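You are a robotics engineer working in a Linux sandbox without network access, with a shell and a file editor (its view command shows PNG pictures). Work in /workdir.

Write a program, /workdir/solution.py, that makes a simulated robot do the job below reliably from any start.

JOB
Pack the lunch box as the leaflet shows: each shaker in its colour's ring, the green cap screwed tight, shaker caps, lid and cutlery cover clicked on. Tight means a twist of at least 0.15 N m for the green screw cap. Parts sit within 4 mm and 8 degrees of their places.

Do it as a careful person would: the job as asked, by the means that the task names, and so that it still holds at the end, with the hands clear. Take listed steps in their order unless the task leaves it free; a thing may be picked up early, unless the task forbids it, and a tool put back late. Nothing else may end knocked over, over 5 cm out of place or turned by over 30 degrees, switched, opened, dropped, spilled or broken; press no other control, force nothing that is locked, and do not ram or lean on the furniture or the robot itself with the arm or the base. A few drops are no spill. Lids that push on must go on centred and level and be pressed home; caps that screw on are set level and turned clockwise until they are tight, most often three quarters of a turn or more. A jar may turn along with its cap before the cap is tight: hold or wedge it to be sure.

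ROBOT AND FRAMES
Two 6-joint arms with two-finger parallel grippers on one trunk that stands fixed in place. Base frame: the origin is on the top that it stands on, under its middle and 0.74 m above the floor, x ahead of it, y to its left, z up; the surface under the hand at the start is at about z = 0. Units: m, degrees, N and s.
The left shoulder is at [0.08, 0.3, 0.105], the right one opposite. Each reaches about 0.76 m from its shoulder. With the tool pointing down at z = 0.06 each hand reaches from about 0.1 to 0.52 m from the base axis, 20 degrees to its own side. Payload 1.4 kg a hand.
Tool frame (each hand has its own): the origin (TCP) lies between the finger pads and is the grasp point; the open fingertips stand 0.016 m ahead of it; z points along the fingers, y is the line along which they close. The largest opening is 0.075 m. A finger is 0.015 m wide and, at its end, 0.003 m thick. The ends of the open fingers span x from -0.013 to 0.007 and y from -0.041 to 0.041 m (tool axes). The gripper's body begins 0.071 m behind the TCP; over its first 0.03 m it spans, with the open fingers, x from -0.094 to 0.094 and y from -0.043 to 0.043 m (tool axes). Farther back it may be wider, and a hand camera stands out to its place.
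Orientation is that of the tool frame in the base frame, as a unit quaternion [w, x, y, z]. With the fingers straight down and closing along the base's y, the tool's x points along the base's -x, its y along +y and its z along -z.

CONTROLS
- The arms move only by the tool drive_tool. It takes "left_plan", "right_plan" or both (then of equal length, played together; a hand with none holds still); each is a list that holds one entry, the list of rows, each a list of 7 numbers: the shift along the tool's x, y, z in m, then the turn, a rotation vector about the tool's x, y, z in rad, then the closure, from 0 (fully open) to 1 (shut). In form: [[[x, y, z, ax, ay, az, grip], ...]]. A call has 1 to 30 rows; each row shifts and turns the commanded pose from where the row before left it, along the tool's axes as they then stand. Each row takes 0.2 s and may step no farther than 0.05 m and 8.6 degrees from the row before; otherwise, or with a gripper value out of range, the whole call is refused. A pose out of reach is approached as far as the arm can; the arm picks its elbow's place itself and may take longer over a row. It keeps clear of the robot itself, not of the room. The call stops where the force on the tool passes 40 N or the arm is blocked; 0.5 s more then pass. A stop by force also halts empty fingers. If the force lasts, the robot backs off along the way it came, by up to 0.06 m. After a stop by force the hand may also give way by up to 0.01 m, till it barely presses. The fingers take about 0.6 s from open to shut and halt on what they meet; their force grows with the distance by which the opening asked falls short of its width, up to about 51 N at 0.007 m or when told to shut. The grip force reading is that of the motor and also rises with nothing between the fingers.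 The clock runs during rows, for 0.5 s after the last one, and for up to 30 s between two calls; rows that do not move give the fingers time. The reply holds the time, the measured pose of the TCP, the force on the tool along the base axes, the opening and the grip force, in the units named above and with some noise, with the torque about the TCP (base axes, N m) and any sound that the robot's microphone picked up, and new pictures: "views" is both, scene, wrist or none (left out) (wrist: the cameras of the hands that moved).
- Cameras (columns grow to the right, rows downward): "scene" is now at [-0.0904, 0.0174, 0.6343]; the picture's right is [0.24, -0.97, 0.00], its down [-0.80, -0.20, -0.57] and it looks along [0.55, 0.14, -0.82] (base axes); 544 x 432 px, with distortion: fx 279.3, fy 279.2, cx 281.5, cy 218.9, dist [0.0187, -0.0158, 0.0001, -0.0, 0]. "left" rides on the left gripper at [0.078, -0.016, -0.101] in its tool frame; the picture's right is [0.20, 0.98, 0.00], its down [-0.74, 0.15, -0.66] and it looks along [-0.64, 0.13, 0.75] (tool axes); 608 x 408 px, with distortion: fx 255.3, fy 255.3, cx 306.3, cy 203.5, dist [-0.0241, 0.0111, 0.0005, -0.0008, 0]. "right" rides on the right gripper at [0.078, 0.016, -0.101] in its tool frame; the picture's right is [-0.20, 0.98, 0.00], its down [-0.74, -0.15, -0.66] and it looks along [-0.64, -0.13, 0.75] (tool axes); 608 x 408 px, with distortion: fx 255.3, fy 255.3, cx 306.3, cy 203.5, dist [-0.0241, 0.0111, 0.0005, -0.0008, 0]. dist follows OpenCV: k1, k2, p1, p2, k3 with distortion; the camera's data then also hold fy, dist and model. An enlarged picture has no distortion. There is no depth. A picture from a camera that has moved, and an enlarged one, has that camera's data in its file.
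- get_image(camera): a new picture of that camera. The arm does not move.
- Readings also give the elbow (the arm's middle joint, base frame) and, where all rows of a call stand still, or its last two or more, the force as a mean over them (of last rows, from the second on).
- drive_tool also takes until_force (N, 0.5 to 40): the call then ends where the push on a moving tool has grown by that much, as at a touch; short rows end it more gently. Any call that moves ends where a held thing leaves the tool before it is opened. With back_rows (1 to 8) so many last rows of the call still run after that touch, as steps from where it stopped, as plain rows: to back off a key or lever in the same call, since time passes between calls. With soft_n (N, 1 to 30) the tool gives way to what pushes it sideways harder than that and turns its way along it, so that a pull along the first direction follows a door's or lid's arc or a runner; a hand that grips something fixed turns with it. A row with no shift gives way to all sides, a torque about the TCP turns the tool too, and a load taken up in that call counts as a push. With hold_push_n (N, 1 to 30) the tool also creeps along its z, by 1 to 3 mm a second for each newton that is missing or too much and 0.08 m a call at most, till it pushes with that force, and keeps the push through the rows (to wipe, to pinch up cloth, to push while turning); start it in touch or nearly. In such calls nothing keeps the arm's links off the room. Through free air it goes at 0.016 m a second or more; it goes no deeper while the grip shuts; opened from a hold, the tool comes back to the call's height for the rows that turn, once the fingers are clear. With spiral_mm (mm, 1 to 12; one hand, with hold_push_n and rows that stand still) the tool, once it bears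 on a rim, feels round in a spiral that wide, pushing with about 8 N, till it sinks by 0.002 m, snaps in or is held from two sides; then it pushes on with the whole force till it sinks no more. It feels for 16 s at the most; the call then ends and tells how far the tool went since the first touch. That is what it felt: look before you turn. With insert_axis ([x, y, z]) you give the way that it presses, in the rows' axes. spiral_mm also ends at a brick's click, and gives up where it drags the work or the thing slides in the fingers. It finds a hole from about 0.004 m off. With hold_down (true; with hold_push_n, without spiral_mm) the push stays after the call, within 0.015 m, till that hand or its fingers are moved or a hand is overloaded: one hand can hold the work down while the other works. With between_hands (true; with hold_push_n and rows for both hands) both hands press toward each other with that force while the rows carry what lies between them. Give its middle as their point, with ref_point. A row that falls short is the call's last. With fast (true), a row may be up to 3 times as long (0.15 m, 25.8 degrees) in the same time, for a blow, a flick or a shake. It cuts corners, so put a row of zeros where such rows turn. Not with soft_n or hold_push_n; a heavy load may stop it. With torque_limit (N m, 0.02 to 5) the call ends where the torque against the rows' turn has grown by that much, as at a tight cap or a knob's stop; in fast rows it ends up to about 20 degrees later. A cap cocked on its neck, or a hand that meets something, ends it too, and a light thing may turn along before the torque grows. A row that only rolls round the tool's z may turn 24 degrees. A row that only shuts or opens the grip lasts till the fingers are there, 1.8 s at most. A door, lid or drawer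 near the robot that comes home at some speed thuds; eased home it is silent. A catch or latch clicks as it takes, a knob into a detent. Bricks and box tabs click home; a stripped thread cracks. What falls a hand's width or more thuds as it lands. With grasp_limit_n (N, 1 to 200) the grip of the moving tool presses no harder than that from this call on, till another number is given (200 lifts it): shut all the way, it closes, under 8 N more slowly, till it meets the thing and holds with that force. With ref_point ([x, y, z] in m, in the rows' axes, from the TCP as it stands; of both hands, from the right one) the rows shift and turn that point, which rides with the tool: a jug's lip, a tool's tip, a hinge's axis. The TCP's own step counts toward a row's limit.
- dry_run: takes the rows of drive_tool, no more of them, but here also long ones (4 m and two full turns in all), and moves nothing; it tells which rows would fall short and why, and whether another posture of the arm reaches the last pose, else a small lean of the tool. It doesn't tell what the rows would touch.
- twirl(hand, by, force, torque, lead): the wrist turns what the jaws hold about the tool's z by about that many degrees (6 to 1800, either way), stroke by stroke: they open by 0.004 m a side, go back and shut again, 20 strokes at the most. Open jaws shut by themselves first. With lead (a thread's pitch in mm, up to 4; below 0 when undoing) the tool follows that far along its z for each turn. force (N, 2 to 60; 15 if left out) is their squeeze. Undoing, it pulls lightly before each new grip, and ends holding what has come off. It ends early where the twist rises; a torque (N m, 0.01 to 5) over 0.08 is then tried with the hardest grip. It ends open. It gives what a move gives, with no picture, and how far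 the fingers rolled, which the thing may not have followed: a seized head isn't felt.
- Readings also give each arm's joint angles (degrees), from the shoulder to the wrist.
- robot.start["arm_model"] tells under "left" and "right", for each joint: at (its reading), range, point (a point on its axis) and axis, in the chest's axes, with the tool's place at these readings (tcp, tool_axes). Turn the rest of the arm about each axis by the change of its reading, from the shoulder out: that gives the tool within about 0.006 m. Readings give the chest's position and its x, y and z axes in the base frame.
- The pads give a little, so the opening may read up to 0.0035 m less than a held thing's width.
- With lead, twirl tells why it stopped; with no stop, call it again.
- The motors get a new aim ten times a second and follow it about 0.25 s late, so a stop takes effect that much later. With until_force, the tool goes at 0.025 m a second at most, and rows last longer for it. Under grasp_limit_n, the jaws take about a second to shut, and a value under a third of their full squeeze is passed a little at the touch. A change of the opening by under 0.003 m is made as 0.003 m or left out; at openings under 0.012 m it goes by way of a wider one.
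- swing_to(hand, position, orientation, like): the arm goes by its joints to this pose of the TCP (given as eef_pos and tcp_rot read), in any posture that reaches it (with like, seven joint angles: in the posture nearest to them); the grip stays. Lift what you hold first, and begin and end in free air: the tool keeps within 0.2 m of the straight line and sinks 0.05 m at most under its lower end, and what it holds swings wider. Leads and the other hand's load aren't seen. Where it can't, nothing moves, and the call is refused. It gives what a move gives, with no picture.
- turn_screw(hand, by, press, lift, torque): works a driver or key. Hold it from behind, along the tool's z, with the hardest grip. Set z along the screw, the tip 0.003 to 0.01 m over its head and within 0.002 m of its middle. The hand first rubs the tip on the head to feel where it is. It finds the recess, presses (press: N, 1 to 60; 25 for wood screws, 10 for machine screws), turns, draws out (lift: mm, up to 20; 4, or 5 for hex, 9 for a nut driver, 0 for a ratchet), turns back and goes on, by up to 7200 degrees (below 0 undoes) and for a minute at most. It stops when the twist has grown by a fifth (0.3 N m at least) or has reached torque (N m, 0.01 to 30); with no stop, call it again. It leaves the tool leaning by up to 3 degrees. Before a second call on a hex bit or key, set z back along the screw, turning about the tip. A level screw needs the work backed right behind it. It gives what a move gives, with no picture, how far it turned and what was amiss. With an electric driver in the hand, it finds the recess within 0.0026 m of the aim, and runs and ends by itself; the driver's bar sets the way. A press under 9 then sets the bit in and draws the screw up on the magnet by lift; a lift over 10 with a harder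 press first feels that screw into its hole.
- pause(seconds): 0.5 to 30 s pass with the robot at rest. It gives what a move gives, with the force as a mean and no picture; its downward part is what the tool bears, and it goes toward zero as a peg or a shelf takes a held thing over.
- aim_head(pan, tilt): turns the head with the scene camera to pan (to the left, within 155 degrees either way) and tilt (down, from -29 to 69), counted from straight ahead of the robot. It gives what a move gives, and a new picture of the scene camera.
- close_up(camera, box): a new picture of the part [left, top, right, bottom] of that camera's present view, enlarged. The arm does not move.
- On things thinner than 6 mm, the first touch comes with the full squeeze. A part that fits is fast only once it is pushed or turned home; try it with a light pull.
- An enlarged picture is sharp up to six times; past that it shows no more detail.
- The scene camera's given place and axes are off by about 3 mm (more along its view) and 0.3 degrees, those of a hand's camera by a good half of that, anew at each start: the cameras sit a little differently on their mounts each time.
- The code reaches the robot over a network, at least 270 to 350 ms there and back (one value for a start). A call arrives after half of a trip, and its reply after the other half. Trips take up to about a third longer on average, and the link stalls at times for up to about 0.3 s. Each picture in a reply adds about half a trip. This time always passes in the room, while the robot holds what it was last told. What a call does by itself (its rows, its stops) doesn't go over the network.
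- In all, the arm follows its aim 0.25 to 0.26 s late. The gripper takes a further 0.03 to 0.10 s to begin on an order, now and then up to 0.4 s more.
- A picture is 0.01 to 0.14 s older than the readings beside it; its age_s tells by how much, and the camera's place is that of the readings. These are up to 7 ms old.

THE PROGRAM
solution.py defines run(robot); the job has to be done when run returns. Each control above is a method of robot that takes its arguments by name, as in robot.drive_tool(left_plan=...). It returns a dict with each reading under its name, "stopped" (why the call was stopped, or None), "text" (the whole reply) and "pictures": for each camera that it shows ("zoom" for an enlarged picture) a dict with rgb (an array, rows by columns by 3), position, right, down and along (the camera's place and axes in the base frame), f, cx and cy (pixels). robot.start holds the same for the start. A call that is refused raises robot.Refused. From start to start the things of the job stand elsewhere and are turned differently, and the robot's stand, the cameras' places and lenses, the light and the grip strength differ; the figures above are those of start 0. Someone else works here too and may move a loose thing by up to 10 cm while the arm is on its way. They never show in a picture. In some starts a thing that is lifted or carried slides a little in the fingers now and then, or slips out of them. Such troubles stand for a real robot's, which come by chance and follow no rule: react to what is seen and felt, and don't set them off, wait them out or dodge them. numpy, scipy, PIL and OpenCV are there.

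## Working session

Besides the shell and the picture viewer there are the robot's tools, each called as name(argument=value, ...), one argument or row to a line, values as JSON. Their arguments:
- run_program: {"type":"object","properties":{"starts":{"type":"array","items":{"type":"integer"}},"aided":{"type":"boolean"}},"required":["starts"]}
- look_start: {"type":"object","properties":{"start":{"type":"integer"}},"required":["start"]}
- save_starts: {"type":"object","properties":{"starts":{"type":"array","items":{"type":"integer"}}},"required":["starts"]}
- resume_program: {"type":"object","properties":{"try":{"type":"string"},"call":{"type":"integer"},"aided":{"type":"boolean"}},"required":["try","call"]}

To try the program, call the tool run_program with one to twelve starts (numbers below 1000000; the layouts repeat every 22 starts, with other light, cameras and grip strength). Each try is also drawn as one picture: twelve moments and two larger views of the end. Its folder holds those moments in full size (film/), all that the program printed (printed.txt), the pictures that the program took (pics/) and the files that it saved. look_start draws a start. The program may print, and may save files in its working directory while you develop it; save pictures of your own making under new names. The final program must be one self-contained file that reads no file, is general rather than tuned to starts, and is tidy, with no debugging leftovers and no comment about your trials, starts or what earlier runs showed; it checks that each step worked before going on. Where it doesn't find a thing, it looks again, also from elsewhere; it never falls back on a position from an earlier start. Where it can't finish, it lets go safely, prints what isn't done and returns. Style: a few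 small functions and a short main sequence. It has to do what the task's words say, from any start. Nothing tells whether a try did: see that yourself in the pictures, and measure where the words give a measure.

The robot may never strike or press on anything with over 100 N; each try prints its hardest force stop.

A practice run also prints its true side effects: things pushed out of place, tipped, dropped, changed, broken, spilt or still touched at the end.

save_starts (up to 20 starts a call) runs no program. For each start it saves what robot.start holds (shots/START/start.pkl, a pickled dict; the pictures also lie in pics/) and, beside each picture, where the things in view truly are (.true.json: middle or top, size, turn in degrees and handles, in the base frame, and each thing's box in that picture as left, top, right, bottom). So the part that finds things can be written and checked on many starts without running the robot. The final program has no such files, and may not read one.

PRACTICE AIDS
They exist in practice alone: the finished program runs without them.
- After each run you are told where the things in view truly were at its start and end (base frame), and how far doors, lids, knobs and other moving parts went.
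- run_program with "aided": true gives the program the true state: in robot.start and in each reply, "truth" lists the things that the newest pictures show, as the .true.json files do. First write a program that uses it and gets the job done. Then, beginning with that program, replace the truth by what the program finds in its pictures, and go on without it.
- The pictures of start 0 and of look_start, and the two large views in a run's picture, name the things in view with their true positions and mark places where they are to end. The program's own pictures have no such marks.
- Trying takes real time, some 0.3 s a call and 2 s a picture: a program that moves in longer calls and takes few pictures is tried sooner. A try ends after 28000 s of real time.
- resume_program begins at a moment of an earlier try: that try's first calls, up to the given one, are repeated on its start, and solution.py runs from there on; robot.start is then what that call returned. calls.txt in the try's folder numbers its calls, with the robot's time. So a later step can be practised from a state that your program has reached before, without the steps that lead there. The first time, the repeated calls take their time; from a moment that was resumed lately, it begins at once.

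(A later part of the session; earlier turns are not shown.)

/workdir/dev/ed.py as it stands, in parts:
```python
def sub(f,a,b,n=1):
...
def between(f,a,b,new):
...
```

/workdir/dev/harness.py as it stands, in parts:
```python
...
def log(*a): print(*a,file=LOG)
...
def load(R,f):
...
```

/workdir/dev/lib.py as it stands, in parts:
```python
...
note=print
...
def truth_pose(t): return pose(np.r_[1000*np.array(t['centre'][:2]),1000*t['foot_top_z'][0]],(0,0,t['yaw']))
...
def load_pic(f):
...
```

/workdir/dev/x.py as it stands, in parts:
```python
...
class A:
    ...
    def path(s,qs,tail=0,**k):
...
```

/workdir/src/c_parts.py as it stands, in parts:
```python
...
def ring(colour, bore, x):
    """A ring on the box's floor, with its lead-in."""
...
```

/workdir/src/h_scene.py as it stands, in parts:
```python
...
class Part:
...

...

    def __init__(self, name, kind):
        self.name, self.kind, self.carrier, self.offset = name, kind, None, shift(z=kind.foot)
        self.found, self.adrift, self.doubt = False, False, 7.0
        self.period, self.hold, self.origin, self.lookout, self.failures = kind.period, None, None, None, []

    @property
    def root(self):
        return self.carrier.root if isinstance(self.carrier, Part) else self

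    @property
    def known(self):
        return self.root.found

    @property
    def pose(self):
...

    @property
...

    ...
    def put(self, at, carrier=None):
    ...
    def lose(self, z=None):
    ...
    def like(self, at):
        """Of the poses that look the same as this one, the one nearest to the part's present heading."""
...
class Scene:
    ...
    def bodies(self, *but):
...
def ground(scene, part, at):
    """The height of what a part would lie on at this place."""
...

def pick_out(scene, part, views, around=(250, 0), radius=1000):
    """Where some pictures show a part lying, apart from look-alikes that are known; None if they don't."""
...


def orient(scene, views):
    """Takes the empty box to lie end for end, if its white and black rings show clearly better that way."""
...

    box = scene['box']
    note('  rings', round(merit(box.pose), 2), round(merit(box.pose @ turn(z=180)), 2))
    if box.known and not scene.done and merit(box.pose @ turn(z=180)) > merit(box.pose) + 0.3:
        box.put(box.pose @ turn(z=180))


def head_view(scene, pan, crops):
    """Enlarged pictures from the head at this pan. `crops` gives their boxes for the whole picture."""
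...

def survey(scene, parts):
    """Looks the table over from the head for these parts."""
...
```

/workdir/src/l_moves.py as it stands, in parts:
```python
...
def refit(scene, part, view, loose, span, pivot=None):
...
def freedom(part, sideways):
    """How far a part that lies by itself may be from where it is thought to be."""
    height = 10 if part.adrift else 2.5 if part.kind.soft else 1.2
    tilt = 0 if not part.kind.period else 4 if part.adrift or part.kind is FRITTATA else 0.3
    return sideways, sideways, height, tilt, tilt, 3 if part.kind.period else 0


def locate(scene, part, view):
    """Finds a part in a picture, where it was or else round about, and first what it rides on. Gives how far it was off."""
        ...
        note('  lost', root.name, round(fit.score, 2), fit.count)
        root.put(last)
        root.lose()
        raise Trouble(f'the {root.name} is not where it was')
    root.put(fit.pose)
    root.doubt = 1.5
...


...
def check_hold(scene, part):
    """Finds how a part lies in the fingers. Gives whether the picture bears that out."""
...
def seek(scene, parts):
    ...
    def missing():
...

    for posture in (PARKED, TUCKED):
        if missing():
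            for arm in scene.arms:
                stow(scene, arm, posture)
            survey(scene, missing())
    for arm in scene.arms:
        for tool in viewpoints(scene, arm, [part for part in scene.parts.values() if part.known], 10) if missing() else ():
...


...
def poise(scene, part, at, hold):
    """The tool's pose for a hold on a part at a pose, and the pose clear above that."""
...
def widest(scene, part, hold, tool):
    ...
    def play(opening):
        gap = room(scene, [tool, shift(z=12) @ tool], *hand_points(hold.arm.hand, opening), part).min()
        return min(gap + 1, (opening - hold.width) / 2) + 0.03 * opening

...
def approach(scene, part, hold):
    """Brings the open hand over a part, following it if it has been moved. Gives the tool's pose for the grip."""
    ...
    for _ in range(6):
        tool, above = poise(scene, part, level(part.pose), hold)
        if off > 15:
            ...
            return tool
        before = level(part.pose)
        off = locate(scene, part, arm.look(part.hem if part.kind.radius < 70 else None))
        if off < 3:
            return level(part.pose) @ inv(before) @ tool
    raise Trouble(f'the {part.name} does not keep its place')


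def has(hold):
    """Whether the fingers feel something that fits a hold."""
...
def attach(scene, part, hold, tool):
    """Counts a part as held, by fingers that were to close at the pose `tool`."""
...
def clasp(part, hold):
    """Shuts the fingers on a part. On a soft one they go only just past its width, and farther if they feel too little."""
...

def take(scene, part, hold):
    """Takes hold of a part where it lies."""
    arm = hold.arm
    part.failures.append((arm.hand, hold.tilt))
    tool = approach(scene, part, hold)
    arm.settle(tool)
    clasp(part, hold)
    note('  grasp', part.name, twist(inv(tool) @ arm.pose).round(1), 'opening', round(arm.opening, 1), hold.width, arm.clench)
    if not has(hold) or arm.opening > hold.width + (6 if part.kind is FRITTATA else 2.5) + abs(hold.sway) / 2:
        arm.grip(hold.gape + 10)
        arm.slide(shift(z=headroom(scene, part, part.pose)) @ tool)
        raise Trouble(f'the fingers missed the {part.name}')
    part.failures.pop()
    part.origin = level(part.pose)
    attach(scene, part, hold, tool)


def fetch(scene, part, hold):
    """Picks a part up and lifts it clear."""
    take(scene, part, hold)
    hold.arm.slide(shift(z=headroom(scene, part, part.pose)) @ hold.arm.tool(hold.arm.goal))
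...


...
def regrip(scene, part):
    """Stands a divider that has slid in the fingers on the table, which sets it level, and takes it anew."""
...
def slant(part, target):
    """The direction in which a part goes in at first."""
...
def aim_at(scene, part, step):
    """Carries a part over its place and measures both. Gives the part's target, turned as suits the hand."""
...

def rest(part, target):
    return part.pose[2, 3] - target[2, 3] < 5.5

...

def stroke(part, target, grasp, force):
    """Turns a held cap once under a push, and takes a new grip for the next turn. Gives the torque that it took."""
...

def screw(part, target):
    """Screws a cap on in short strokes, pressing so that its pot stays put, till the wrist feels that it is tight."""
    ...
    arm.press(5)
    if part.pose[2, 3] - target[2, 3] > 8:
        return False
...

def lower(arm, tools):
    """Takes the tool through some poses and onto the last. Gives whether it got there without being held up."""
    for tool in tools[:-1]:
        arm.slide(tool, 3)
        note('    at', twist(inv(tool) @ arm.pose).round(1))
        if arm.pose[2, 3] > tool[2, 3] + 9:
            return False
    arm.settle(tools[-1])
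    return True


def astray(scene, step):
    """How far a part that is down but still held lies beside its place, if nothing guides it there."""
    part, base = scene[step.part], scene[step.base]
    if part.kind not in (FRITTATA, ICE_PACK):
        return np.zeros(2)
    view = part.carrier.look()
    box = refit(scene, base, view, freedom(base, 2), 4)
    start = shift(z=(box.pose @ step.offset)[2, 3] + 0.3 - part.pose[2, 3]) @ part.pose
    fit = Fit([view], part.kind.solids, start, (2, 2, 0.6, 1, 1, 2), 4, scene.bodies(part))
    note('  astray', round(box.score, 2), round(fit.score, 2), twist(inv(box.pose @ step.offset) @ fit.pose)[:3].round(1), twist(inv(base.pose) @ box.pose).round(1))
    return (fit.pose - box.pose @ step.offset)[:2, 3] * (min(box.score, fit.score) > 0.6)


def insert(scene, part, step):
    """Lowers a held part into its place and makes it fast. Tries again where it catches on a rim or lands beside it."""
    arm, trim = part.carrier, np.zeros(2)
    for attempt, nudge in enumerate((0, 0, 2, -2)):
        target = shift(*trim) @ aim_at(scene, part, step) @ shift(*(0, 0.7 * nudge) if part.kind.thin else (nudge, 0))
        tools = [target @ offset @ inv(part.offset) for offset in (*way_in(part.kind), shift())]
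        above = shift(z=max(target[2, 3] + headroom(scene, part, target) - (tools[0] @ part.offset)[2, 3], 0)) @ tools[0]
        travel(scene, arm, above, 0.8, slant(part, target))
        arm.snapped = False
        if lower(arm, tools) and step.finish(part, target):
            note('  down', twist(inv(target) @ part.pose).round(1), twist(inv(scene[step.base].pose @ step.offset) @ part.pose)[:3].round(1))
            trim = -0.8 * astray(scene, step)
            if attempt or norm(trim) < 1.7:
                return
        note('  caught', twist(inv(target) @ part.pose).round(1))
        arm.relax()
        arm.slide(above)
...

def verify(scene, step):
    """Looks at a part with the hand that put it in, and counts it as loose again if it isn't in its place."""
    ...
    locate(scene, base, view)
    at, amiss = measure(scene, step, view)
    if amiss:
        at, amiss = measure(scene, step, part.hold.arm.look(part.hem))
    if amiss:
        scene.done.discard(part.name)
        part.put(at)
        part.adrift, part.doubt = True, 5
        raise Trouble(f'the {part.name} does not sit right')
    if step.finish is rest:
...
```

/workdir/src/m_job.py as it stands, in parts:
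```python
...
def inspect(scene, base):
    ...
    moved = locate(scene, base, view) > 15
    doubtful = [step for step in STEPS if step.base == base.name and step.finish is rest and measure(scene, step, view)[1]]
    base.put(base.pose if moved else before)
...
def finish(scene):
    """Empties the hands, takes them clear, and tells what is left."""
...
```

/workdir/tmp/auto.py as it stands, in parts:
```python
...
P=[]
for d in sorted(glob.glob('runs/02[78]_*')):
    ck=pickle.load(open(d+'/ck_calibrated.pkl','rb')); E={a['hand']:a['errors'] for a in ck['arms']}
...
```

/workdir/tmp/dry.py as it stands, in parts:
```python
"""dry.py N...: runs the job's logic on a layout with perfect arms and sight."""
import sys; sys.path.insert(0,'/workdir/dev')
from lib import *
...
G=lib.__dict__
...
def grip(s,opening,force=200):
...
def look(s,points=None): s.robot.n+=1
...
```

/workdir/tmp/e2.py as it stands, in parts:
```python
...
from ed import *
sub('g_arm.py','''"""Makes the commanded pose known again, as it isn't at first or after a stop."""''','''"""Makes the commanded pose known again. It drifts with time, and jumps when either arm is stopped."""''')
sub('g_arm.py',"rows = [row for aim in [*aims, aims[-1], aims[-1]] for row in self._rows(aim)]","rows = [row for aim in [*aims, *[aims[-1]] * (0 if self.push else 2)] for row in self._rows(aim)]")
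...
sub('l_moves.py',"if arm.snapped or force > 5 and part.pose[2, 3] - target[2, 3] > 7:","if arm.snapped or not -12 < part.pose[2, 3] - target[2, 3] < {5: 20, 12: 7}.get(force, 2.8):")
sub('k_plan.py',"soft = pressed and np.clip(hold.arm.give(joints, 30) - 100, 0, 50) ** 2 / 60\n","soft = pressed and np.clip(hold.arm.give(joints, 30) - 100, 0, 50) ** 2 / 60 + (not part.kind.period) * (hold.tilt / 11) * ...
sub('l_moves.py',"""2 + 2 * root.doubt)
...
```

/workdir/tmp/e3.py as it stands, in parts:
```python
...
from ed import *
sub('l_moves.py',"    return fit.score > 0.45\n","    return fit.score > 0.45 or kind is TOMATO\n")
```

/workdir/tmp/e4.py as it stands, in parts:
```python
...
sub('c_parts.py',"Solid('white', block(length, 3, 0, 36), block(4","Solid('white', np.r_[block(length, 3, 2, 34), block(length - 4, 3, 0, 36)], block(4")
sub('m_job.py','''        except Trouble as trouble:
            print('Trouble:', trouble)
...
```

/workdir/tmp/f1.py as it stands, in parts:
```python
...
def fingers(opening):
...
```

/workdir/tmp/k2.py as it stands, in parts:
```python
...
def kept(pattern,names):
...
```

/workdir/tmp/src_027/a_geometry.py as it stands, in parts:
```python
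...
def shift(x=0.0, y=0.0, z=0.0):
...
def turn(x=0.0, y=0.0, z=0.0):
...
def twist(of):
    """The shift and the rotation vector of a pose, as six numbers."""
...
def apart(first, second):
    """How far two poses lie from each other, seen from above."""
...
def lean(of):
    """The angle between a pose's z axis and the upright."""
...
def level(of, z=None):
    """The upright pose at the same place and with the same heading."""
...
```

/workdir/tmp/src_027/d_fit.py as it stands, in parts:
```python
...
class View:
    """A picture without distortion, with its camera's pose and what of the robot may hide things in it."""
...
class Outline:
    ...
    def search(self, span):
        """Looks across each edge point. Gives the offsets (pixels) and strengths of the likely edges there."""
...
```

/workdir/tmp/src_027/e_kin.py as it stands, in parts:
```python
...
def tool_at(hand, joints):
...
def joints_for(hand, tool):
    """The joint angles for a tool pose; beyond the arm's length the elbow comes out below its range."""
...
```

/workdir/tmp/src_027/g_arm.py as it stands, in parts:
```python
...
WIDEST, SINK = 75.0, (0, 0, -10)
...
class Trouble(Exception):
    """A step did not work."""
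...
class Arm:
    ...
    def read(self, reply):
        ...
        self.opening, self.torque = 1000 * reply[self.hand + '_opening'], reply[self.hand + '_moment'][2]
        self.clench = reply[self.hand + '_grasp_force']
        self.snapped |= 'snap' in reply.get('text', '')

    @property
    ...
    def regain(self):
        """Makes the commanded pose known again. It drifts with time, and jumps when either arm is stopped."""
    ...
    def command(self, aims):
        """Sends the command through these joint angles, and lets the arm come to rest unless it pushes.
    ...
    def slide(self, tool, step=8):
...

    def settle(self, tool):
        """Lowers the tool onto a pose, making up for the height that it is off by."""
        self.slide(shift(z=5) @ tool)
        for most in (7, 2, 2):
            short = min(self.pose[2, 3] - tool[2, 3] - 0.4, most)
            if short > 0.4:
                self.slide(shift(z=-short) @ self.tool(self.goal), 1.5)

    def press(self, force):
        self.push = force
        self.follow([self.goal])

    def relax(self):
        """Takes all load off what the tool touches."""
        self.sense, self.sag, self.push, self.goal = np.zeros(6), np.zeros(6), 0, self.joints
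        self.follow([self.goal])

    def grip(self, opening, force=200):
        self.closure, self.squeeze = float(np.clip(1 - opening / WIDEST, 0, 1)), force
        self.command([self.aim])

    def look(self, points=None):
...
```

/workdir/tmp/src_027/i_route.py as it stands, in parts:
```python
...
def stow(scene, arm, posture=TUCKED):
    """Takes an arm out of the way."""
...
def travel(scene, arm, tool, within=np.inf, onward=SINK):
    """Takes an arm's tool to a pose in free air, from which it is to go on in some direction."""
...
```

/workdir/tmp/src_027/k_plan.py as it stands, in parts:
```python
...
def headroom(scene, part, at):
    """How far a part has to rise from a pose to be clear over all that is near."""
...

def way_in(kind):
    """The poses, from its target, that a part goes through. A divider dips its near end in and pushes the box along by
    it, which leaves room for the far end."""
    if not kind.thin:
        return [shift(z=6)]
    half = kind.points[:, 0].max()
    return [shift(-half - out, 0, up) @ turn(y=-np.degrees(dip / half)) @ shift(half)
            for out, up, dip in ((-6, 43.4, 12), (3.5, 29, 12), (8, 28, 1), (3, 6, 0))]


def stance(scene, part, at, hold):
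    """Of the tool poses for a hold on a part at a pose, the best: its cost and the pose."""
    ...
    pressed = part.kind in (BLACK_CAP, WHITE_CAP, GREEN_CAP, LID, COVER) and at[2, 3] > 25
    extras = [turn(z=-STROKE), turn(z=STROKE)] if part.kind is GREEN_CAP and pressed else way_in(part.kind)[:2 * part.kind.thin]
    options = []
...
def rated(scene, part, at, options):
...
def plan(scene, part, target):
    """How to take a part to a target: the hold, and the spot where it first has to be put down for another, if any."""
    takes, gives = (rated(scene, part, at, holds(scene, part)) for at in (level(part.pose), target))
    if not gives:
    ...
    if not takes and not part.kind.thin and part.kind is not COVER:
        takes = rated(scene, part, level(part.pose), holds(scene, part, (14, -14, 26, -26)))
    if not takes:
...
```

```bash
cd /workdir; python3 dev/calls.py 028_start76 left 192 207 'lunch box' 'frittata square' | cut -c1-220; ls runs/028_start76/fits | awk -F_ '$1>=186 && $1<=207' | tr '\n' ' '; python3 dev/mont.py 3 0.6 $(ls runs/028_start76/fits/* | awk -F/ '{split($4,a,"_"); if(a[1]>=190 && a[1]<=207) print}' | grep frittata_1)
```

```text
193 swing 0 [129.  560.9 337.6] [-75.3 -15.7  74.9  75.   89.7  -0.3] [0.4, -0.1, -0.9] 0.0 8.2 291 152 21 y-89 t0|253 230 19 y-89 t0
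194 drive 0 [129.  560.9 337.6] [-75.3 -15.7  74.9  75.   89.7  -0.3] [-0.2, 0.8, -1.2] -0.01 8.2 291 152 21 y-89 t0|253 230 19 y-89 t0
195 drive 0 [129.  560.9 337.6] [-75.3 -15.7  74.9  75.   89.7  -0.3] [-0.1, 0.6, 0.0] -0.01 8.2 291 152 21 y-89 t0|253 230 19 y-89 t0
196 swing 0 [129.  560.9 337.6] [-75.3 -15.7  74.9  75.   89.7  -0.3] [0.1, -0.4, 0.6] 0.01 8.2 291 152 21 y-89 t0|253 230 19 y-89 t0
197 drive 30 [252.6 227.   83.8] [ 31.7 -10.  123.1  66.3  90.6 -58.2] [1.1, 0.3, 0.4] -0.01 73.1 291 152 21 y-89 t0|253 230 19 y-89 t0
198 drive 3 [252.7 227.3  81.7] [ 31.7 -10.  123.6  65.7  90.7 -58.1] [0.6, 0.0, 0.1] -0.05 73.1 291 152 21 y-89 t0|253 230 19 y-89 t0
200 drive 8 [253.8 230.7  82.1] [ 30.9 -10.2 123.7  65.8  90.8 -58.8] [-0.2, 0.6, 1.0] -0.01 47.9 291 152 21 y-89 t0|253 230 19 y-89 t0
202 drive 8 [259.4 231.6  45.8] [ 31.3  -8.4 130.9  55.4  92.6 -58.4] [-0.1, 0.7, 7.2] -0.04 47.9 291 152 21 y-89 t0|260 230 26 y-89 t22
203 drive 7 [259.6 231.8  44.8] [ 31.4  -8.4 131.2  55.   92.9 -58.2] [-1.1, -0.5, 12.8] -0.07 47.9 291 152 21 y-89 t0|260 230 26 y-89 t23
204 drive 4 [259.5 231.8  44.4] [ 31.5  -8.4 131.3  54.9  93.  -58.2] [-1.2, -0.3, 12.7] -0.08 47.9 291 152 21 y-89 t0|259 230 26 y-89 t25
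205 drive 4 [259.5 232.1  44.4] [ 31.5  -8.4 131.4  54.8  93.2 -58.1] [-2.6, -1.0, 15.6] -0.07 48.3 291 152 21 y-89 t0|260 230 26 y-89 t25
206 drive 3 [260.  232.5  43.9] [ 31.5  -8.4 131.5  54.6  93.4 -58.2] [-1.4, 0.2, 14.9] -0.07 47.6 291 152 21 y-89 t0|260 231 26 y-89 t25
207 drive 8 [251.4 233.8  77.4] [ 31.5 -10.3 125.2  65.   92.3 -58.2] [-0.8, 0.6, -1.8] -0.02 40.5 291 152 21 y-89 t0|255 230 19 y-89 t0
186_9_box.jpg 191_0_box.jpg 191_1_frittata_1.jpg 192_2_frittata_1.jpg 199_3_box.jpg 199_4_frittata_1.jpg 199_5_salt_shaker.jpg 199_6_frittata_1.jpg 201_7_frittata_1.jpg 
```

View /workdir/tmp/a.png

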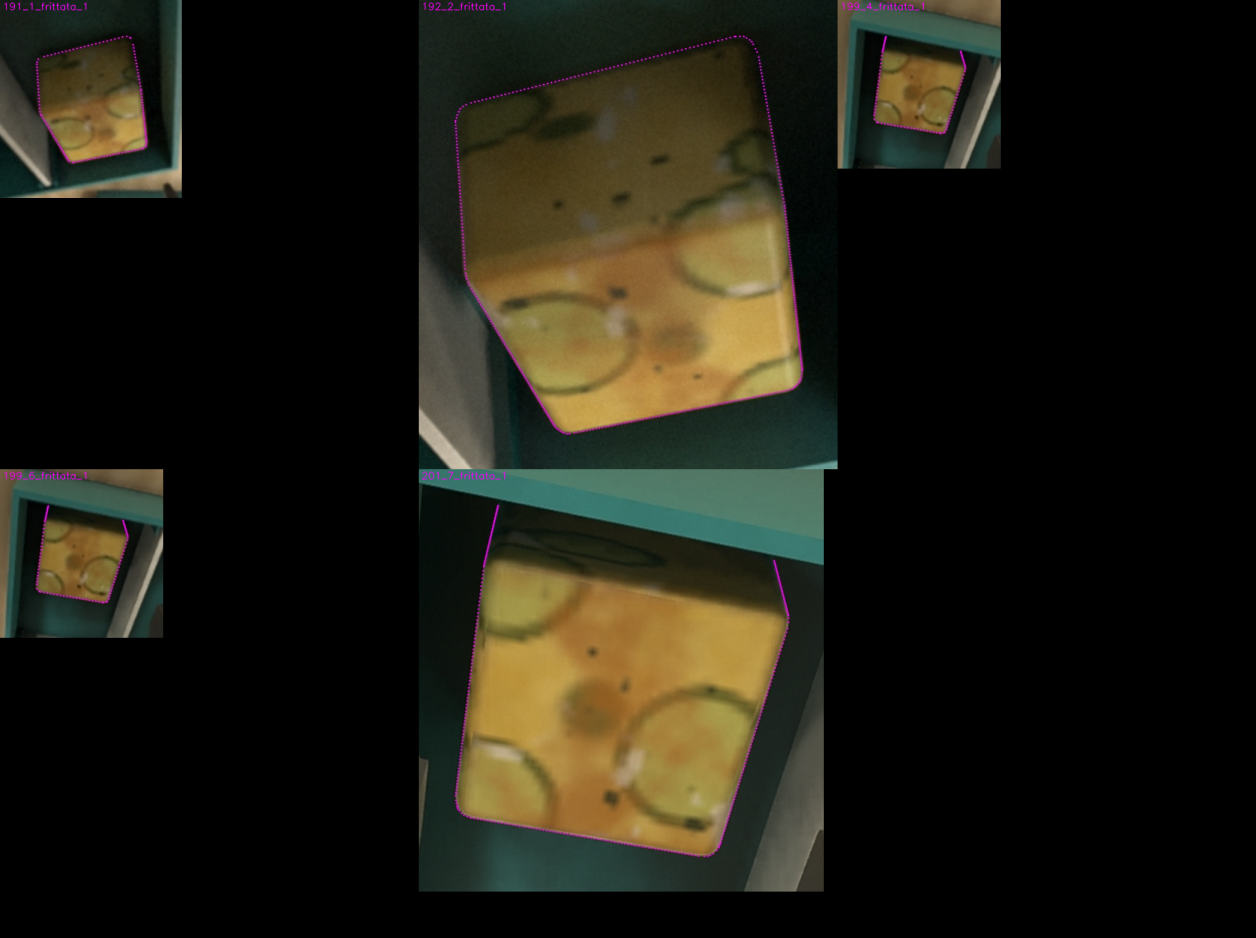

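```bash
cd /workdir; cp -r src tmp/src_028; cp dev/wrapper.py solution.py; cat > tmp/e1.py <<'E'
import sys; sys.path.insert(0,'/workdir/dev')
from ed import *
sub('g_arm.py',"""        self.clench = reply[self.hand + '_grasp_force']
""","""        self.clench = reply[self.hand + '_grasp_force']
        self.load = reply.get(self.hand + '_mean force', reply[self.hand + '_contact_force'])[2]
""")
between('g_arm.py','    def settle(self, tool):','    def press(self, force):','''    def settle(self, tool):
        """Lowers the tool onto a pose, by short stages that make up for the joints' lag, or till it meets something.
        Gives how far it is left above the pose."""
        start = self.tool(self.goal)[2, 3] - tool[2, 3]
        for up in [up for up in (20, 16, 12, 8, 4) if up < start - 1] + [0, 0, 0]:
            self.slide(shift(z=up) @ tool, 8 if up == 20 else 2)
            short = self.pose[2, 3] - tool[2, 3]
            if self.load > 3.5 and short > up + 1 or not up and short < 0.7:
                break
            self.sag = self.sag + 0.7 * np.clip(self.goal - self.joints, -1, 1)
        note('    settle', up, round(self.load, 1), twist(inv(tool) @ self.pose)[:3].round(1))
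        return short

    def feel(self):
        """Feels round for the hole that a held thing stands beside, and pushes it in."""
        rows = [[[0, 0, 0, 0, 0, 0, self.closure]] * 3]
        self.read(self.robot.drive_tool(**{self.hand + '_plan': rows}, grasp_limit_n=self.squeeze, hold_push_n=10,
                                        spiral_mm=5, insert_axis=list(-self.pose[2, :3])))
        self.regain()

''')
sub('g_arm.py',"""        self.closure, self.squeeze = float(np.clip(1 - opening / WIDEST, 0, 1)), force
        self.command([self.aim])
""","""        \"\"\"Moves the fingers. The jolt of that can make the robot stop; then they are told once more.\"\"\"
        self.closure, self.squeeze = float(np.clip(1 - opening / WIDEST, 0, 1)), force
        try:
            self.command([self.aim])
        except Trouble:
            self.command([self.aim])
""")
# parts
sub('h_scene.py',"""    `doubt` is how far off its place may be; one that is `adrift` has been lost and may lie on anything.\"\"\"""",
"""    `doubt` is how far off its place may be. One that is `adrift` has been lost and may lie on anything; `ghosts` are
    the places where it was looked for in vain.\"\"\"""")
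sub('h_scene.py',"""        self.found, self.adrift, self.doubt = False, False, 7.0
""","""        self.found, self.adrift, self.doubt, self.ghosts = False, False, 7.0, []
""")
sub('h_scene.py',"""    @property
    def body(self):""","""    @property
    def upright(self):
        \"\"\"Its pose if it stood level, with the same place for the fingers.\"\"\"
        lift = shift(z=np.mean(self.kind.pads))
        return level(self.pose @ lift) @ inv(lift)

    @property
    def body(self):""")
between('h_scene.py','def pick_out(','def orient(','''def pick_out(scene, part, views, around=(250, 0), radius=1000, surer=0.0):
    """Where some pictures show a part lying, apart from look-alikes that are known; None if they don't."""
    colour = part.kind.solids[0].colour
    taken = [other.body for other in scene.parts.values() if other is not part and other.known
             and (other.kind.solids[0].colour == colour or other.kind is LEAFLET)]
    finds = [(merit - 0.12 * sum(apart(at, ghost) < 20 for ghost in part.ghosts), at)
             for merit, at in search(views, part.kind, part.pose[2, 3], np.array(around), radius, taken)]
    merit, at = max(finds, key=lambda find: find[0], default=(0, None))
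    if merit > part.kind.merit + surer:
        sight = views[0].eye - at[:3, 3]
        return part.like(shift(*sight * (ground(scene, part, at) - at[2, 3]) / sight[2]) @ at)


''')
sub('h_scene.py',"""    note('  rings', round(merit(box.pose), 2), round(merit(box.pose @ turn(z=180)), 2))
""","")
between('h_scene.py','def survey(',None,'''def survey(scene, parts, postures):
    """Looks the table over from the head for these parts, with the arms out of the way in some postures."""
    views, leaflet = [], scene['leaflet']
    for posture in postures:
        for arm in scene.arms:
            stow(scene, arm, posture)
        views += [view for pan in (70, 42, 14, -14, -42, -70) for view in head_view(scene, pan, halves)]
    arms = [view.screens for view in views]
    for part in parts:
        for view, screens in zip(views, arms):
            view.screens = screens + [leaflet.body] * leaflet.known
        if part.name == 'rack':
            for _, at in search(views, RACKED, 0, np.zeros(2), 1200)[:1]:
                part.put(at)
                scene['long divider'].put(at @ shift(0, 22, 6))
                scene['short divider'].put(at @ shift(0, -22, 6))
        elif part.name == 'rest':
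            if scene['fork'].known:
                part.put(level(scene['fork'].pose, 0) @ shift(y=26.5))
        else:
            for zone in [(part.pose[:2, 3], 150, 0.15)] * part.adrift + [()]:
                if not part.known and (at := pick_out(scene, part, views, *zone)) is not None:
                    part.put(at)
    orient(scene, views)
''')
sub('m_job.py',"""    for arm in scene.arms:
        stow(scene, arm, PARKED)
    survey(scene, scene.parts.values())
""","""    survey(scene, scene.parts.values(), [PARKED])
""")
sub('l_moves.py',"""    for posture in (PARKED, TUCKED):
        if missing():
            for arm in scene.arms:
                stow(scene, arm, posture)
            survey(scene, missing())
""","""    if missing():
        survey(scene, missing(), [PARKED, TUCKED])
""")
sub('l_moves.py',"""        root.put(last)
        root.lose()
""","""        root.put(last)
        root.ghosts.append(last)
        root.lose()
""")
sub('l_moves.py',"""    tilt = 0 if not part.kind.period else 4 if part.adrift or part.kind is FRITTATA else 0.3
""","""    tilt = 0 if part.kind is TOMATO else 4 if part.adrift or part.kind is FRITTATA else 0.3 if part.kind.period else 0
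""")
sub('l_moves.py',"min(gap + 1, (opening - hold.width) / 2)","min(gap + 2.5, (opening - hold.width) / 2)")
sub('l_moves.py',"tool, above = poise(scene, part, level(part.pose), hold)","tool, above = poise(scene, part, part.upright, hold)")
sub('l_moves.py',"""        before = level(part.pose)
        off = locate(scene, part, arm.look(part.hem if part.kind.radius < 70 else None))
        if off < 3:
            return level(part.pose) @ inv(before) @ tool
""","""        before = part.upright
        off = locate(scene, part, arm.look(part.hem if part.kind.radius < 70 else None))
        if off < 3:
            return part.upright @ inv(before) @ tool
""")
between('l_moves.py','def take(','def fetch(','''def take(scene, part, hold):
    """Takes hold of a part where it lies."""
    arm = hold.arm
    part.failures.append((arm.hand, hold.tilt))
    tool = approach(scene, part, hold)
    down = arm.settle(tool) < 4.5
    if down:
        clasp(part, hold)
    note('  grasp', part.name, twist(inv(tool) @ arm.pose).round(1), 'opening', round(arm.opening, 1), hold.width, arm.clench)
    if not down or not has(hold) or arm.opening > hold.width + (4 if part.kind is FRITTATA else 2.5) + abs(hold.sway) / 2:
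        arm.relax()
        arm.grip(max(hold.gape + 4, arm.opening))
        arm.slide(shift(z=headroom(scene, part, part.pose)) @ tool)
        raise Trouble(f'the fingers missed the {part.name}')
    part.failures.pop()
    part.origin = level(part.pose)
    attach(scene, part, hold, tool)


''')
between('l_moves.py','def rest(','def stroke(','''def proud(part, target):
    """How high a held part stands above its target."""
    return part.pose[2, 3] - target[2, 3]


def rest(scene, part, target):
    return proud(part, target) < 4.5


def seat(scene, part, target):
    """Presses a part into its slots or its ring. On the ring's rim it feels for the way in."""
    arm = part.carrier
    if proud(part, target) > 4 and not part.kind.thin:
        arm.feel()
        note('  felt', twist(inv(target) @ part.pose).round(1))
        check_hold(scene, part)
    for force in (6, 12):
        if proud(part, target) > 1:
            arm.press(force)
    return proud(part, target) < 4 and lean(part.pose) < 8


def click(scene, part, target):
    """Presses a part home, harder and harder, till it snaps. On a rim it feels for the way in."""
    arm = part.carrier
    for force in (8, 14, 20, 26, 31, 36, 42):
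        if force == 14 and not arm.snapped and proud(part, target) > 2:
            arm.feel()
            note('  felt', twist(inv(target) @ part.pose).round(1))
        if arm.snapped or not -12 < proud(part, target) < (12 if force == 8 else 3.5):
            break
        try:
            arm.press(force)
        except Trouble:
            break
        note('  press', force, twist(inv(target) @ part.pose).round(1), arm.load)
    return arm.snapped


''')
sub('l_moves.py',"def screw(part, target):","def screw(scene, part, target):")
sub('l_moves.py',"    if part.pose[2, 3] - target[2, 3] > 8:","    if proud(part, target) > 8:")
between('l_moves.py','def lower(','def verify(','''def lower(arm, tools):
    """Takes the tool through some poses and toward the last. Gives whether it wasn't held up on the way."""
    for tool in tools[:-1]:
        arm.slide(tool, 3)
        note('    at', twist(inv(tool) @ arm.pose).round(1))
        if arm.pose[2, 3] > tool[2, 3] + 9:
            return False
    arm.settle(tools[-1])
    return True


def best_fit(scene, part, view, guess, loose):
    """The best of some fits that begin at a pose and on all sides of it."""
    fits = [Fit([view], part.kind.solids, guess @ shift(x, y), loose, 5, scene.bodies(part))
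            for x, y in ((0, 0), (3.5, 0), (-3.5, 0), (0, 3.5), (0, -3.5))]
    return max(fits, key=lambda fit: fit.score + 0.05 * (fit is fits[0]))


def astray(scene, step):
    """How far a picture shows a part that is down but still held to lie beside its place, if nothing guides it there."""
    part, base = scene[step.part], scene[step.base]
    if part.kind in (FRITTATA, ICE_PACK):
        view = part.carrier.look()
        box = refit(scene, base, view, freedom(base, 2), 4)
        place = box.pose @ step.offset
        fit = best_fit(scene, part, view, shift(z=0.3 - proud(part, place)) @ part.pose, (2, 2, 0.6, 1.5, 1.5, 2))
        note('  astray', round(box.score, 2), round(fit.score, 2), twist(inv(place) @ fit.pose)[:3].round(1), twist(inv(base.pose) @ box.pose).round(1))
        if min(box.score, fit.score) > 0.6:
            return (fit.pose - place)[:2, 3]
    return np.zeros(2)


def insert(scene, part, step):
    """Lowers a held part into its place and makes it fast. Tries again where it catches on a rim or lands beside it."""
    arm, trim = part.carrier, np.zeros(2)
    for attempt, nudge in enumerate((0, 0, 1.4, -1.4)):
        target = shift(*trim) @ aim_at(scene, part, step) @ shift(y=nudge * part.kind.thin)
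        tools = [target @ offset @ inv(part.offset) for offset in (*way_in(part.kind), shift())]
        above = shift(z=max(target[2, 3] + headroom(scene, part, target) - (tools[0] @ part.offset)[2, 3], 0)) @ tools[0]
        travel(scene, arm, above, 0.8, slant(part, target))
        arm.snapped = False
        if lower(arm, tools) and step.finish(scene, part, target):
            note('  down', twist(inv(target) @ part.pose).round(1), twist(inv(scene[step.base].pose @ step.offset) @ part.pose)[:3].round(1))
            off = astray(scene, step)
            if norm(off) < (2.1, 2.6, np.inf, np.inf)[attempt]:
                return
            trim = 0.8 * (trim + (part.pose - target)[:2, 3] - off)
        note('  caught', twist(inv(target) @ part.pose).round(1))
        arm.relax()
        arm.slide(above)
        scene[step.base].root.doubt = 4
        if part.kind.thin:
            regrip(scene, part)
    part.failures.append((arm.hand, part.hold.tilt))
    raise Trouble(f'the {part.name} does not go into its place')


def measure(scene, step, views):
    """Where the clearest of some pictures shows a part that has been put in, and whether that is off its place."""
    part, base = scene[step.part], scene[step.base]
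    tilt = 0 if part.kind is TOMATO else 2
    fits = [best_fit(scene, part, view, part.pose, (2.5, 2.5, 1, tilt, tilt, 4 if part.kind.period else 0)) for view in views]
    fit = max(fits, key=lambda each: each.score + 0.05 * (each is fits[-1]) - (each.count < 25))
    off = twist(inv(part.like(base.pose @ step.offset)) @ fit.pose)
    note('  verify', part.name, round(fit.score, 2), fit.count, off.round(1), twist(inv(base.pose @ step.offset) @ fit.pose)[:2].round(1))
    if fit.count < 25:
        return part.pose, False
    return fit.pose, fit.score < 0.35 or norm(off[:3]) > 3.3 or norm(off[3:]) > 6.5


''')
sub('l_moves.py',"""    at, amiss = measure(scene, step, view)
    if amiss:
        at, amiss = measure(scene, step, part.hold.arm.look(part.hem))
""","""    at, amiss = measure(scene, step, [view])
    if amiss:
        at, amiss = measure(scene, step, [view, part.hold.arm.look(part.hem)])
""")
sub('l_moves.py',"""        part.adrift, part.doubt = True, 5
""","""        part.adrift, part.doubt = abs(proud(part, base.pose @ step.offset)) > 2.5 or lean(at) > 3, 4
""")
sub('m_job.py',"measure(scene, step, view)[1]","measure(scene, step, [view])[1]")
between('k_plan.py','def way_in(','def stance(','''def way_in(kind):
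    """The poses, from its target, that a part goes through. A divider dips its near end in and pushes the box along by
    it, which leaves room for the far end."""
    half = kind.points[:, 0].max()
    return [shift(-half - out, 0, up) @ turn(y=-np.degrees(dip / half)) @ shift(half)
            for out, up, dip in ((-6, 43.4, 12), (3.5, 29, 12), (8, 28, 1), (3, 6, 0)) if kind.thin]


''')
sub('k_plan.py',"way_in(part.kind)[:2 * part.kind.thin]","way_in(part.kind)[:2]")
sub('k_plan.py',"for at in (level(part.pose), target))","for at in (part.upright, target))")
sub('k_plan.py',"takes = rated(scene, part, level(part.pose), holds","takes = rated(scene, part, part.upright, holds")
E
python3 tmp/e1.py; grep -n "survey\|_fit\b" dev/sv.py tmp/dry.py | head; cat tmp/dry.py
```

```text
dev/sv.py:1:"""Offline surveys: recorded head tiles and the truth at that time."""
dev/sv.py:6:def surveys():
"""dry.py N...: runs the job's logic on a layout with perfect arms and sight."""
import sys; sys.path.insert(0,'/workdir/dev')
from lib import *
import lib,re
G=lib.__dict__
class Fake:
    Refused=KeyError
    n=0; last={'left_grasp_force':0,'right_grasp_force':0,'left_contact_force':0,'right_contact_force':0}
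    def __init__(s,st): s.start=pickle.load(open('shots/0/start.pkl','rb'))
    def mark(s,*a): pass
def layout(st):
    if os.path.exists('tmp/layout%d.pkl'%st): return pickle.load(open('tmp/layout%d.pkl'%st,'rb'))
    f=[f for f in sorted(glob.glob('runs/*_start%d/ck_calibrated.pkl'%st))][-1]
    return {n:p['offset'] for n,p in pickle.load(open(f,'rb'))['parts'].items() if p.get('found',True)}
def follow(s,path):
    s.robot.n+=1; s.aim=s.goal=s.joints=path[-1]
    if slack(np.array(path)).min()<-1.5: out.append('!range %s'%np.array(path)[slack(np.array(path)).argmin()].round())
    if min(crowding(j,s.gape) for j in path)<-8: out.append('!crowd %.0f'%min(crowding(j,s.gape) for j in path))
    s.snapped|=s.push>15; s.clench=3; s.torque=.4
    if s.closure<1: s.opening=75*(1-s.closure)
def grip(s,opening,force=200):
    s.robot.n+=1; s.closure=1-opening/75; s.opening=opening or getattr(s,'wanted',0); s.clench=3
Arm.follow,Arm.grip=follow,grip
def look(s,points=None): s.robot.n+=1
Arm.look=look
_take=take
def take(scene,part,hold): hold.arm.wanted=hold.width; _take(scene,part,hold)
G.update(astray=lambda *a:np.zeros(2),take=take,locate=lambda *a:0,keep_up=lambda *a:0,check_hold=lambda *a:1,sight_along=lambda *a:1,verify=lambda *a:0,inspect=lambda *a:0,seek=lambda *a:0)
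def pr(*a):
    if not a: return
    t=' '.join(map(str,a))
    if a[0]=='plan': out.append('| %s %.0f %s%s%s'%(a[1].replace(' divider','D').replace('frittata ','F').replace('tomato ','T').replace(' shaker',''),a[2],a[3] and a[3][0][0],a[3] and a[3][1],'' if a[4] is None else '*'))
    elif a[0]=='Trouble:' or 'Not done' in t or a[0] in('room','draw'): out.append('!!'+t)
    elif 'blur' in t and V: out.append('b%s'%a[2])
    elif 'side view' in t and V: out.append('>%s'%a[1])
G['print']=G['note']=pr
V='-v' in sys.argv
def make(st):
    scene=Scene(Fake(st))
    for n,o in layout(st).items():
        if o is not None: scene[n].put(o)
    for a in scene.arms: a.goal=a.joints=a.aim=TUCKED.copy()
    scene.stake_out()
    return scene
if __name__=='__main__':
  for st in [int(a) for a in sys.argv[1:] if a[0]!='-']:
    out=[]; scene=make(st); t=time.time()
    for s in STEPS:
        if not scene[s.part].known: out.append('?'+s.part); scene.done.add(s.part)
    b=scene['box'].pose
    while True:
        work(scene); left=[s for s in STEPS if s.part not in scene.done]
        if not left: break
        s=left[0]; scene[s.part].put(scene[s.base].pose@s.offset,scene[s.base]); scene.done.add(s.part); out.append('FAILED')
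    finish(scene)
    o=[x for k,x in enumerate(out) if x not in out[max(0,k-3):k] or x[0] in 'b>']
    print(st,twist(b)[[0,1,5]].round(),'%.0fs'%(time.time()-t),scene.robot.n,'calls',' '.join(o))
```

```bash
cd /workdir; cat > tmp/e2.py <<'E'
import sys; sys.path.insert(0,'/workdir/dev')
from ed import *
between('l_moves.py','def best_fit(','def astray(','''def best_fit(scene, part, view, guess, loose):
    """A fit that begins at a pose or, if the picture bears it out poorly, a better one that begins beside it."""
    def fit(x, y):
        return Fit([view], part.kind.solids, guess @ shift(x, y), loose, 5, scene.bodies(part))

    first = fit(0, 0)
    others = [fit(x, y) for x, y in ((3.5, 0), (-3.5, 0), (0, 3.5), (0, -3.5)) if first.score < 0.8]
    return max([first, *others], key=lambda each: each.score + 0.07 * (each is first))


''')
sub('h_scene.py',"""    finds = [(merit - 0.12 * sum(apart(at, ghost) < 20 for ghost in part.ghosts), at)
""","""    finds = [(merit - 0.17 * any(apart(at, ghost) < 20 for ghost in part.ghosts), at)
""")
E
python3 tmp/e2.py; python3 tmp/dry.py 66 82 2>&1 | cut -c1-900
cat > tmp/v55.py <<'E'
"""verify-stage fits on recorded pictures"""
import sys; sys.path.insert(0,'/workdir/dev')
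import os; os.chdir('/workdir/tmp')
from harness import *
os.chdir('/workdir')
import re
G['note']=print
d='runs/028_start55'
print([l for l in open(d+'/log.txt') if 'checkpoint ice' in l]); print(sorted(os.listdir(d+'/fits'))[0], [f for f in sorted(os.listdir(d+'/fits')) if 'ice' in f]); print(len(os.listdir(d+'/pics')), sorted(os.listdir(d+'/pics'))[100:110])
E
python3 tmp/v55.py; source dev/sh.sh; L 028_start55 "ice pack" 16
```

```text
66 [305. 252. -97.] 37s 552 calls | longD 2 l12.0 | shortD 6 l24.0 | F1 14 r-12.0* | F1 4 l0.0 | F2 4 l0.0 | ice pack 12 r0.0* | ice pack 4 l0.0 | T1 14 r35.0* | T1 1 l0.0 | T2 7 r35.0 | T3 4 l0.0 | pepper 2 l0.0 | salt 0 l0.0 | pot 2 l0.0 | black cap 8 l24.0 | white cap 0 l0.0 | green cap 1 l0.0 | lid 0 l0.0 | spoon 19 l0.0 | fork 18 l0.0 | cover 17 l45.0* | cover 0 l0.0
82 [199. 521. -90.] 24s 467 calls | longD 2 l12.0 | shortD 5 l24.0 | F1 4 l12.0 | F2 4 l0.0 | ice pack 4 l0.0 | T1 1 l0.0 | T2 6 l0.13 | T3 2 l0.0 | pepper 2 l0.0 | salt 0 l0.0 | pot 3 l12.0 | black cap 0 l0.0 | white cap 0 l0.0 | green cap 2 l0.0 | lid 3 l24.0 | spoon 22 l24.0 | fork 19 l12.0 !!draw 4.970527227585194 [-60.  61.  42.  30.  87.  87.] [439. 857.  55.] [-62. -91.] | cover 6 l35.0
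['== checkpoint ice pack call 235 t 597.5 cpu 52\n']
096_1_long_divider.jpg ['182_8_ice_pack.jpg', '209_3_ice_pack.jpg', '209_5_ice_pack.jpg', '211_6_ice_pack.jpg', '220_8_ice_pack.jpg', '234_2_ice_pack.jpg', '235_3_ice_pack.jpg', '523_9_ice_pack.jpg']
284 ['147_left.json', '147_left.png', '150_left.json', '150_left.png', '157_zoom.json', '157_zoom.png', '160_left.json', '160_left.png', '161_zoom.json', '161_zoom.png']
--- ice pack # 202
plan ice pack 3.6 ('left', 0.0) None 0.0 3.6
 locate ice pack 1.0 182 [-2. 1.5 5.3 -0.1 -0.1 -0.1]
 locate ice pack 1.0 400 [-0.4 -0.1 1.5 -0.2 -0. 0.1]
 grasp ice pack [-0.8 -0.6 2.8 -0.1 -0.1 0.1] opening 46.0 46 22.5
 in hand ice pack 0.92 342 [ 0.5 0.8 -2.7 1.2 2.5 -0.1]
 locate box 0.71 358 [-0.3 1.3 -0.4 -0.1 0.1 -0.7]
 down [ 1.4 -0.1 3. 0.5 -0. -0. ] [ 1.4 -0.1 3. ]
 astray 0.66 0.69 [ 1.6 -0.9 0.7] [ 0.6 0.7 0. -0.1 -0.1 0.1]
 locate box 0.85 590 [-2.3 0.2 0.5 0. -0.3 0. ]
 verify ice pack 0.78 167 [ 4. -1. 0.5 0.3 0.7 0.1] [ 4. -1.]
 verify ice pack 0.6 364 [-2.9 -0.8 0.4 0.5 -0.7 -0.1] [-2.9 -0.8]
 TRUE [-51.2 34.2 4. 179. ] tilt 0 top 40
== checkpoint ice pack call 235 t 597.5 cpu 52
--- tomato 1 # 235
plan tomato 1 0.6 ('right', 0.0) None 0.0 0.6
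```

```bash
cd /workdir; cat > tmp/boxfit.py <<'E'
import sys; sys.path.insert(0,'/workdir/dev')
import os; os.chdir('/workdir/tmp')
from harness import *
os.chdir('/workdir')
rows=[]
for d in sorted(glob.glob('runs/028_*')):
    scene=load(None,d+'/ck_calibrated.pkl'); L={n:r for n,name,k,r in pickle.load(open(d+'/log.pkl','rb'))}
    for k in pickle.load(open(d+'/kept.pkl','rb')):
        f='%s/pics/%03d_%s.png'%(d,k['n']-1,k['hand'])
        if k['name'] in('lid','cover','spoon','fork') or 'divider' in k['name'] or not os.path.exists(f) or 'lunch box' not in k['truth']: continue
        arm=[a for a in scene.arms if a.hand==k['hand']][0]
        v=View(load_pic(f)); v.joints=joints_for(arm.hand,v.pose@inv(arm.stated_mount)); v.opening=k['view']['opening']; arm.place(v)
        P=dict(k['parts']); P[k['name']]=k['pose']
        if apart(P['box'],k['pose'])>130: continue
        others=[(THINGS[n].solids,p) for n,p in P.items() if n!='box']
        F=[Fit([v],BOX.solids,P['box']@shift(x,y),(3,3,1.2,.3,.3,3),5,others,None,1500) for x,y in((0,0),(3.5,0),(-3.5,0),(0,3.5),(0,-3.5))]
        T=truth_pose(k['truth']['lunch box'][0])
        rows.append((d,k['n'],k['name'],k['hand'],T,P['box'],[(f.score,f.pose,f.doubt) for f in F],k['pose']))
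        b=max(F,key=lambda f:f.score)
        if apart(b.pose,F[0].pose)>1 : print(d[5:],k['n'],k['name'],[(round(f.score,2),*twist(inv(P['box'])@f.pose)[:3].round(1)) for f in F if f in(F[0],b)],flush=True)
pickle.dump(rows,open('tmp/boxfit.pkl','wb')); print(len(rows))
E
time python3 tmp/boxfit.py | sed 's/np.float64//g'
```

```text
028_start69 440 white cap [((0.59), (-0.0), (0.1), (0.5)), ((0.62), (-3.7), (0.1), (0.5))]
22
real	0m11.633s
user	0m11.297s
sys	0m0.196s
```

```bash
cd /workdir; python3 - <<'E'
s=open('tmp/boxfit.py').read()
s=s.replace(" or 'lunch box' not in k['truth']: continue",": continue\n        T=[t for t in L[k['n']-1].get('truth') or [] if t['name']=='lunch box']\n        if not T: continue")
s=s.replace("T=truth_pose(k['truth']['lunch box'][0])","T=truth_pose(T[0])").replace("runs/028_*","runs/02[78]_*")
open('tmp/boxfit.py','w').write(s)
E
time python3 tmp/boxfit.py | sed 's/np.float64//g; s/[()]//g'
```

```text
028_start69 440 white cap [0.59, -0.0, 0.1, 0.5, 0.62, -3.7, 0.1, 0.5]
29
real	0m14.159s
user	0m13.852s
sys	0m0.211s
```

```bash
cd /workdir; python3 - <<'E'
import pickle,sys,os
sys.path.insert(0,'dev')
from lib import *
d='runs/028_start55'
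for k in pickle.load(open(d+'/kept.pkl','rb')): print(k['n'],k['name'],k['hand'],[f for f in sorted(os.listdir(d+'/pics')) if f.endswith('png') and abs(int(f[:3])-k['n'])<3],round(apart(k['parts']['box'],k['pose'])))
E
```

```text
103 long divider left ['101_right.png', '103_right.png'] 194
107 long divider left ['107_right.png'] 3
131 short divider left ['129_left.png', '130_zoom.png'] 148
135 short divider left [] 0
166 frittata 1 right [] 89
192 frittata 2 right ['194_right.png'] 47
220 ice pack left ['222_right.png'] 67
250 tomato 1 right ['252_left.png'] 94
273 tomato 2 right [] 42
294 tomato 3 right ['295_right.png'] 66
321 pepper shaker right ['319_right.png', '323_right.png'] 101
345 salt shaker right ['344_right.png'] 76
372 pot right ['373_right.png'] 46
396 black cap right ['398_right.png'] 103
420 white cap right [] 77
443 green cap right [] 46
543 lid left [] 159
568 spoon left ['570_scene.png'] 14
593 fork left ['591_left.png'] 62
630 cover left ['628_left.png', '631_left.png'] 1
```

```bash
cd /workdir; python3 - <<'E'
s=open('tmp/boxfit.py').read()
s=s.replace("""        f='%s/pics/%03d_%s.png'%(d,k['n']-1,k['hand'])
""","""        arm=[a for a in scene.arms if a.hand==k['hand']][0]
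        eye=(tool_at(arm.hand,k['view']['joints'])@arm.stated_mount)[:3,3]; f=min(PICS,key=lambda f:norm(PICS[f]-eye))
        if norm(PICS[f]-eye)>.5: continue
""").replace("""    for k in pickle.load(open(d+'/kept""","""    PICS={f[:-4]+'png':1000*np.array(json.load(open(f))['position']) for h in('left','right') for f in glob.glob(d+'/pics/*_%s.json'%h)}
    for k in pickle.load(open(d+'/kept""")
open('tmp/boxfit.py','w').write(s)
E
time python3 tmp/boxfit.py | sed 's/np.float64//g; s/[()]//g'
```

```text
027_start31 213 ice pack [0.74, -0.4, -0.4, 0.1, 0.8, 3.0, -0.4, 0.0]
027_start31 382 pot [0.74, -0.7, -0.3, 0.1, 0.75, -3.9, -0.2, 0.4]
027_start31 482 green cap [0.7, -0.4, -0.2, 0.2, 0.82, -2.5, -0.2, 0.4]
027_start34 375 pot [0.75, -0.3, -0.1, 0.0, 0.8, -2.9, -0.1, 0.1]
027_start39 233 ice pack [0.72, 0.2, 0.2, -0.6, 0.74, 3.6, 0.2, -0.6]
027_start40 527 green cap [0.62, 0.0, -0.5, 0.1, 0.68, -2.2, -0.5, 0.0]
027_start55 323 frittata 1 [0.6, -2.1, 0.3, -1.3, 0.61, -0.7, -0.3, -0.6]
027_start55 334 frittata 1 [0.64, 0.0, 0.1, 0.1, 0.71, 1.3, -1.3, -2.0]
027_start55 356 frittata 1 [0.67, -0.2, -0.1, 0.0, 0.71, 1.1, -1.4, -2.0]
027_start55 385 frittata 1 [0.59, -0.5, 0.3, -0.0, 0.67, 1.7, -1.0, -1.8]
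027_start74 157 frittata 1 [0.81, 0.5, -0.2, -1.8, 0.87, 3.1, 0.1, -2.0]
027_start74 263 tomato 1 [0.69, 1.6, -0.5, -2.3, 0.74, 0.3, 0.0, -2.5]
028_start55 220 ice pack [0.71, -0.3, 1.3, -0.4, 0.87, -2.9, 1.4, -0.0]
028_start66 220 frittata 2 [0.73, 1.5, 0.1, 0.1, 0.75, 4.1, -0.2, 0.2]
028_start67 186 frittata 2 [0.81, -0.4, 0.3, 0.5, 0.85, 2.8, 0.1, 0.4]
028_start68 461 green cap [0.77, -0.4, -0.0, 0.0, 0.78, -3.3, 0.0, 0.1]
028_start69 393 pot [0.68, -0.2, 0.1, 0.1, 0.75, -3.6, 0.2, 0.3]
028_start71 209 frittata 1 [0.45, -0.0, 0.2, 0.6, 0.9, -3.3, 0.8, 0.6]
028_start76 340 tomato 1 [0.63, 1.4, 0.0, 0.2, 0.66, 0.0, 1.3, -0.0]
028_start81 242 frittata 2 [0.79, 0.7, 0.3, 0.4, 0.8, 4.2, 0.1, 0.3]
028_start81 498 green cap [0.77, -0.5, 0.2, 0.1, 0.81, -3.4, 0.2, 0.3]
224
real	1m30.984s
user	1m30.239s
sys	0m0.378s
```

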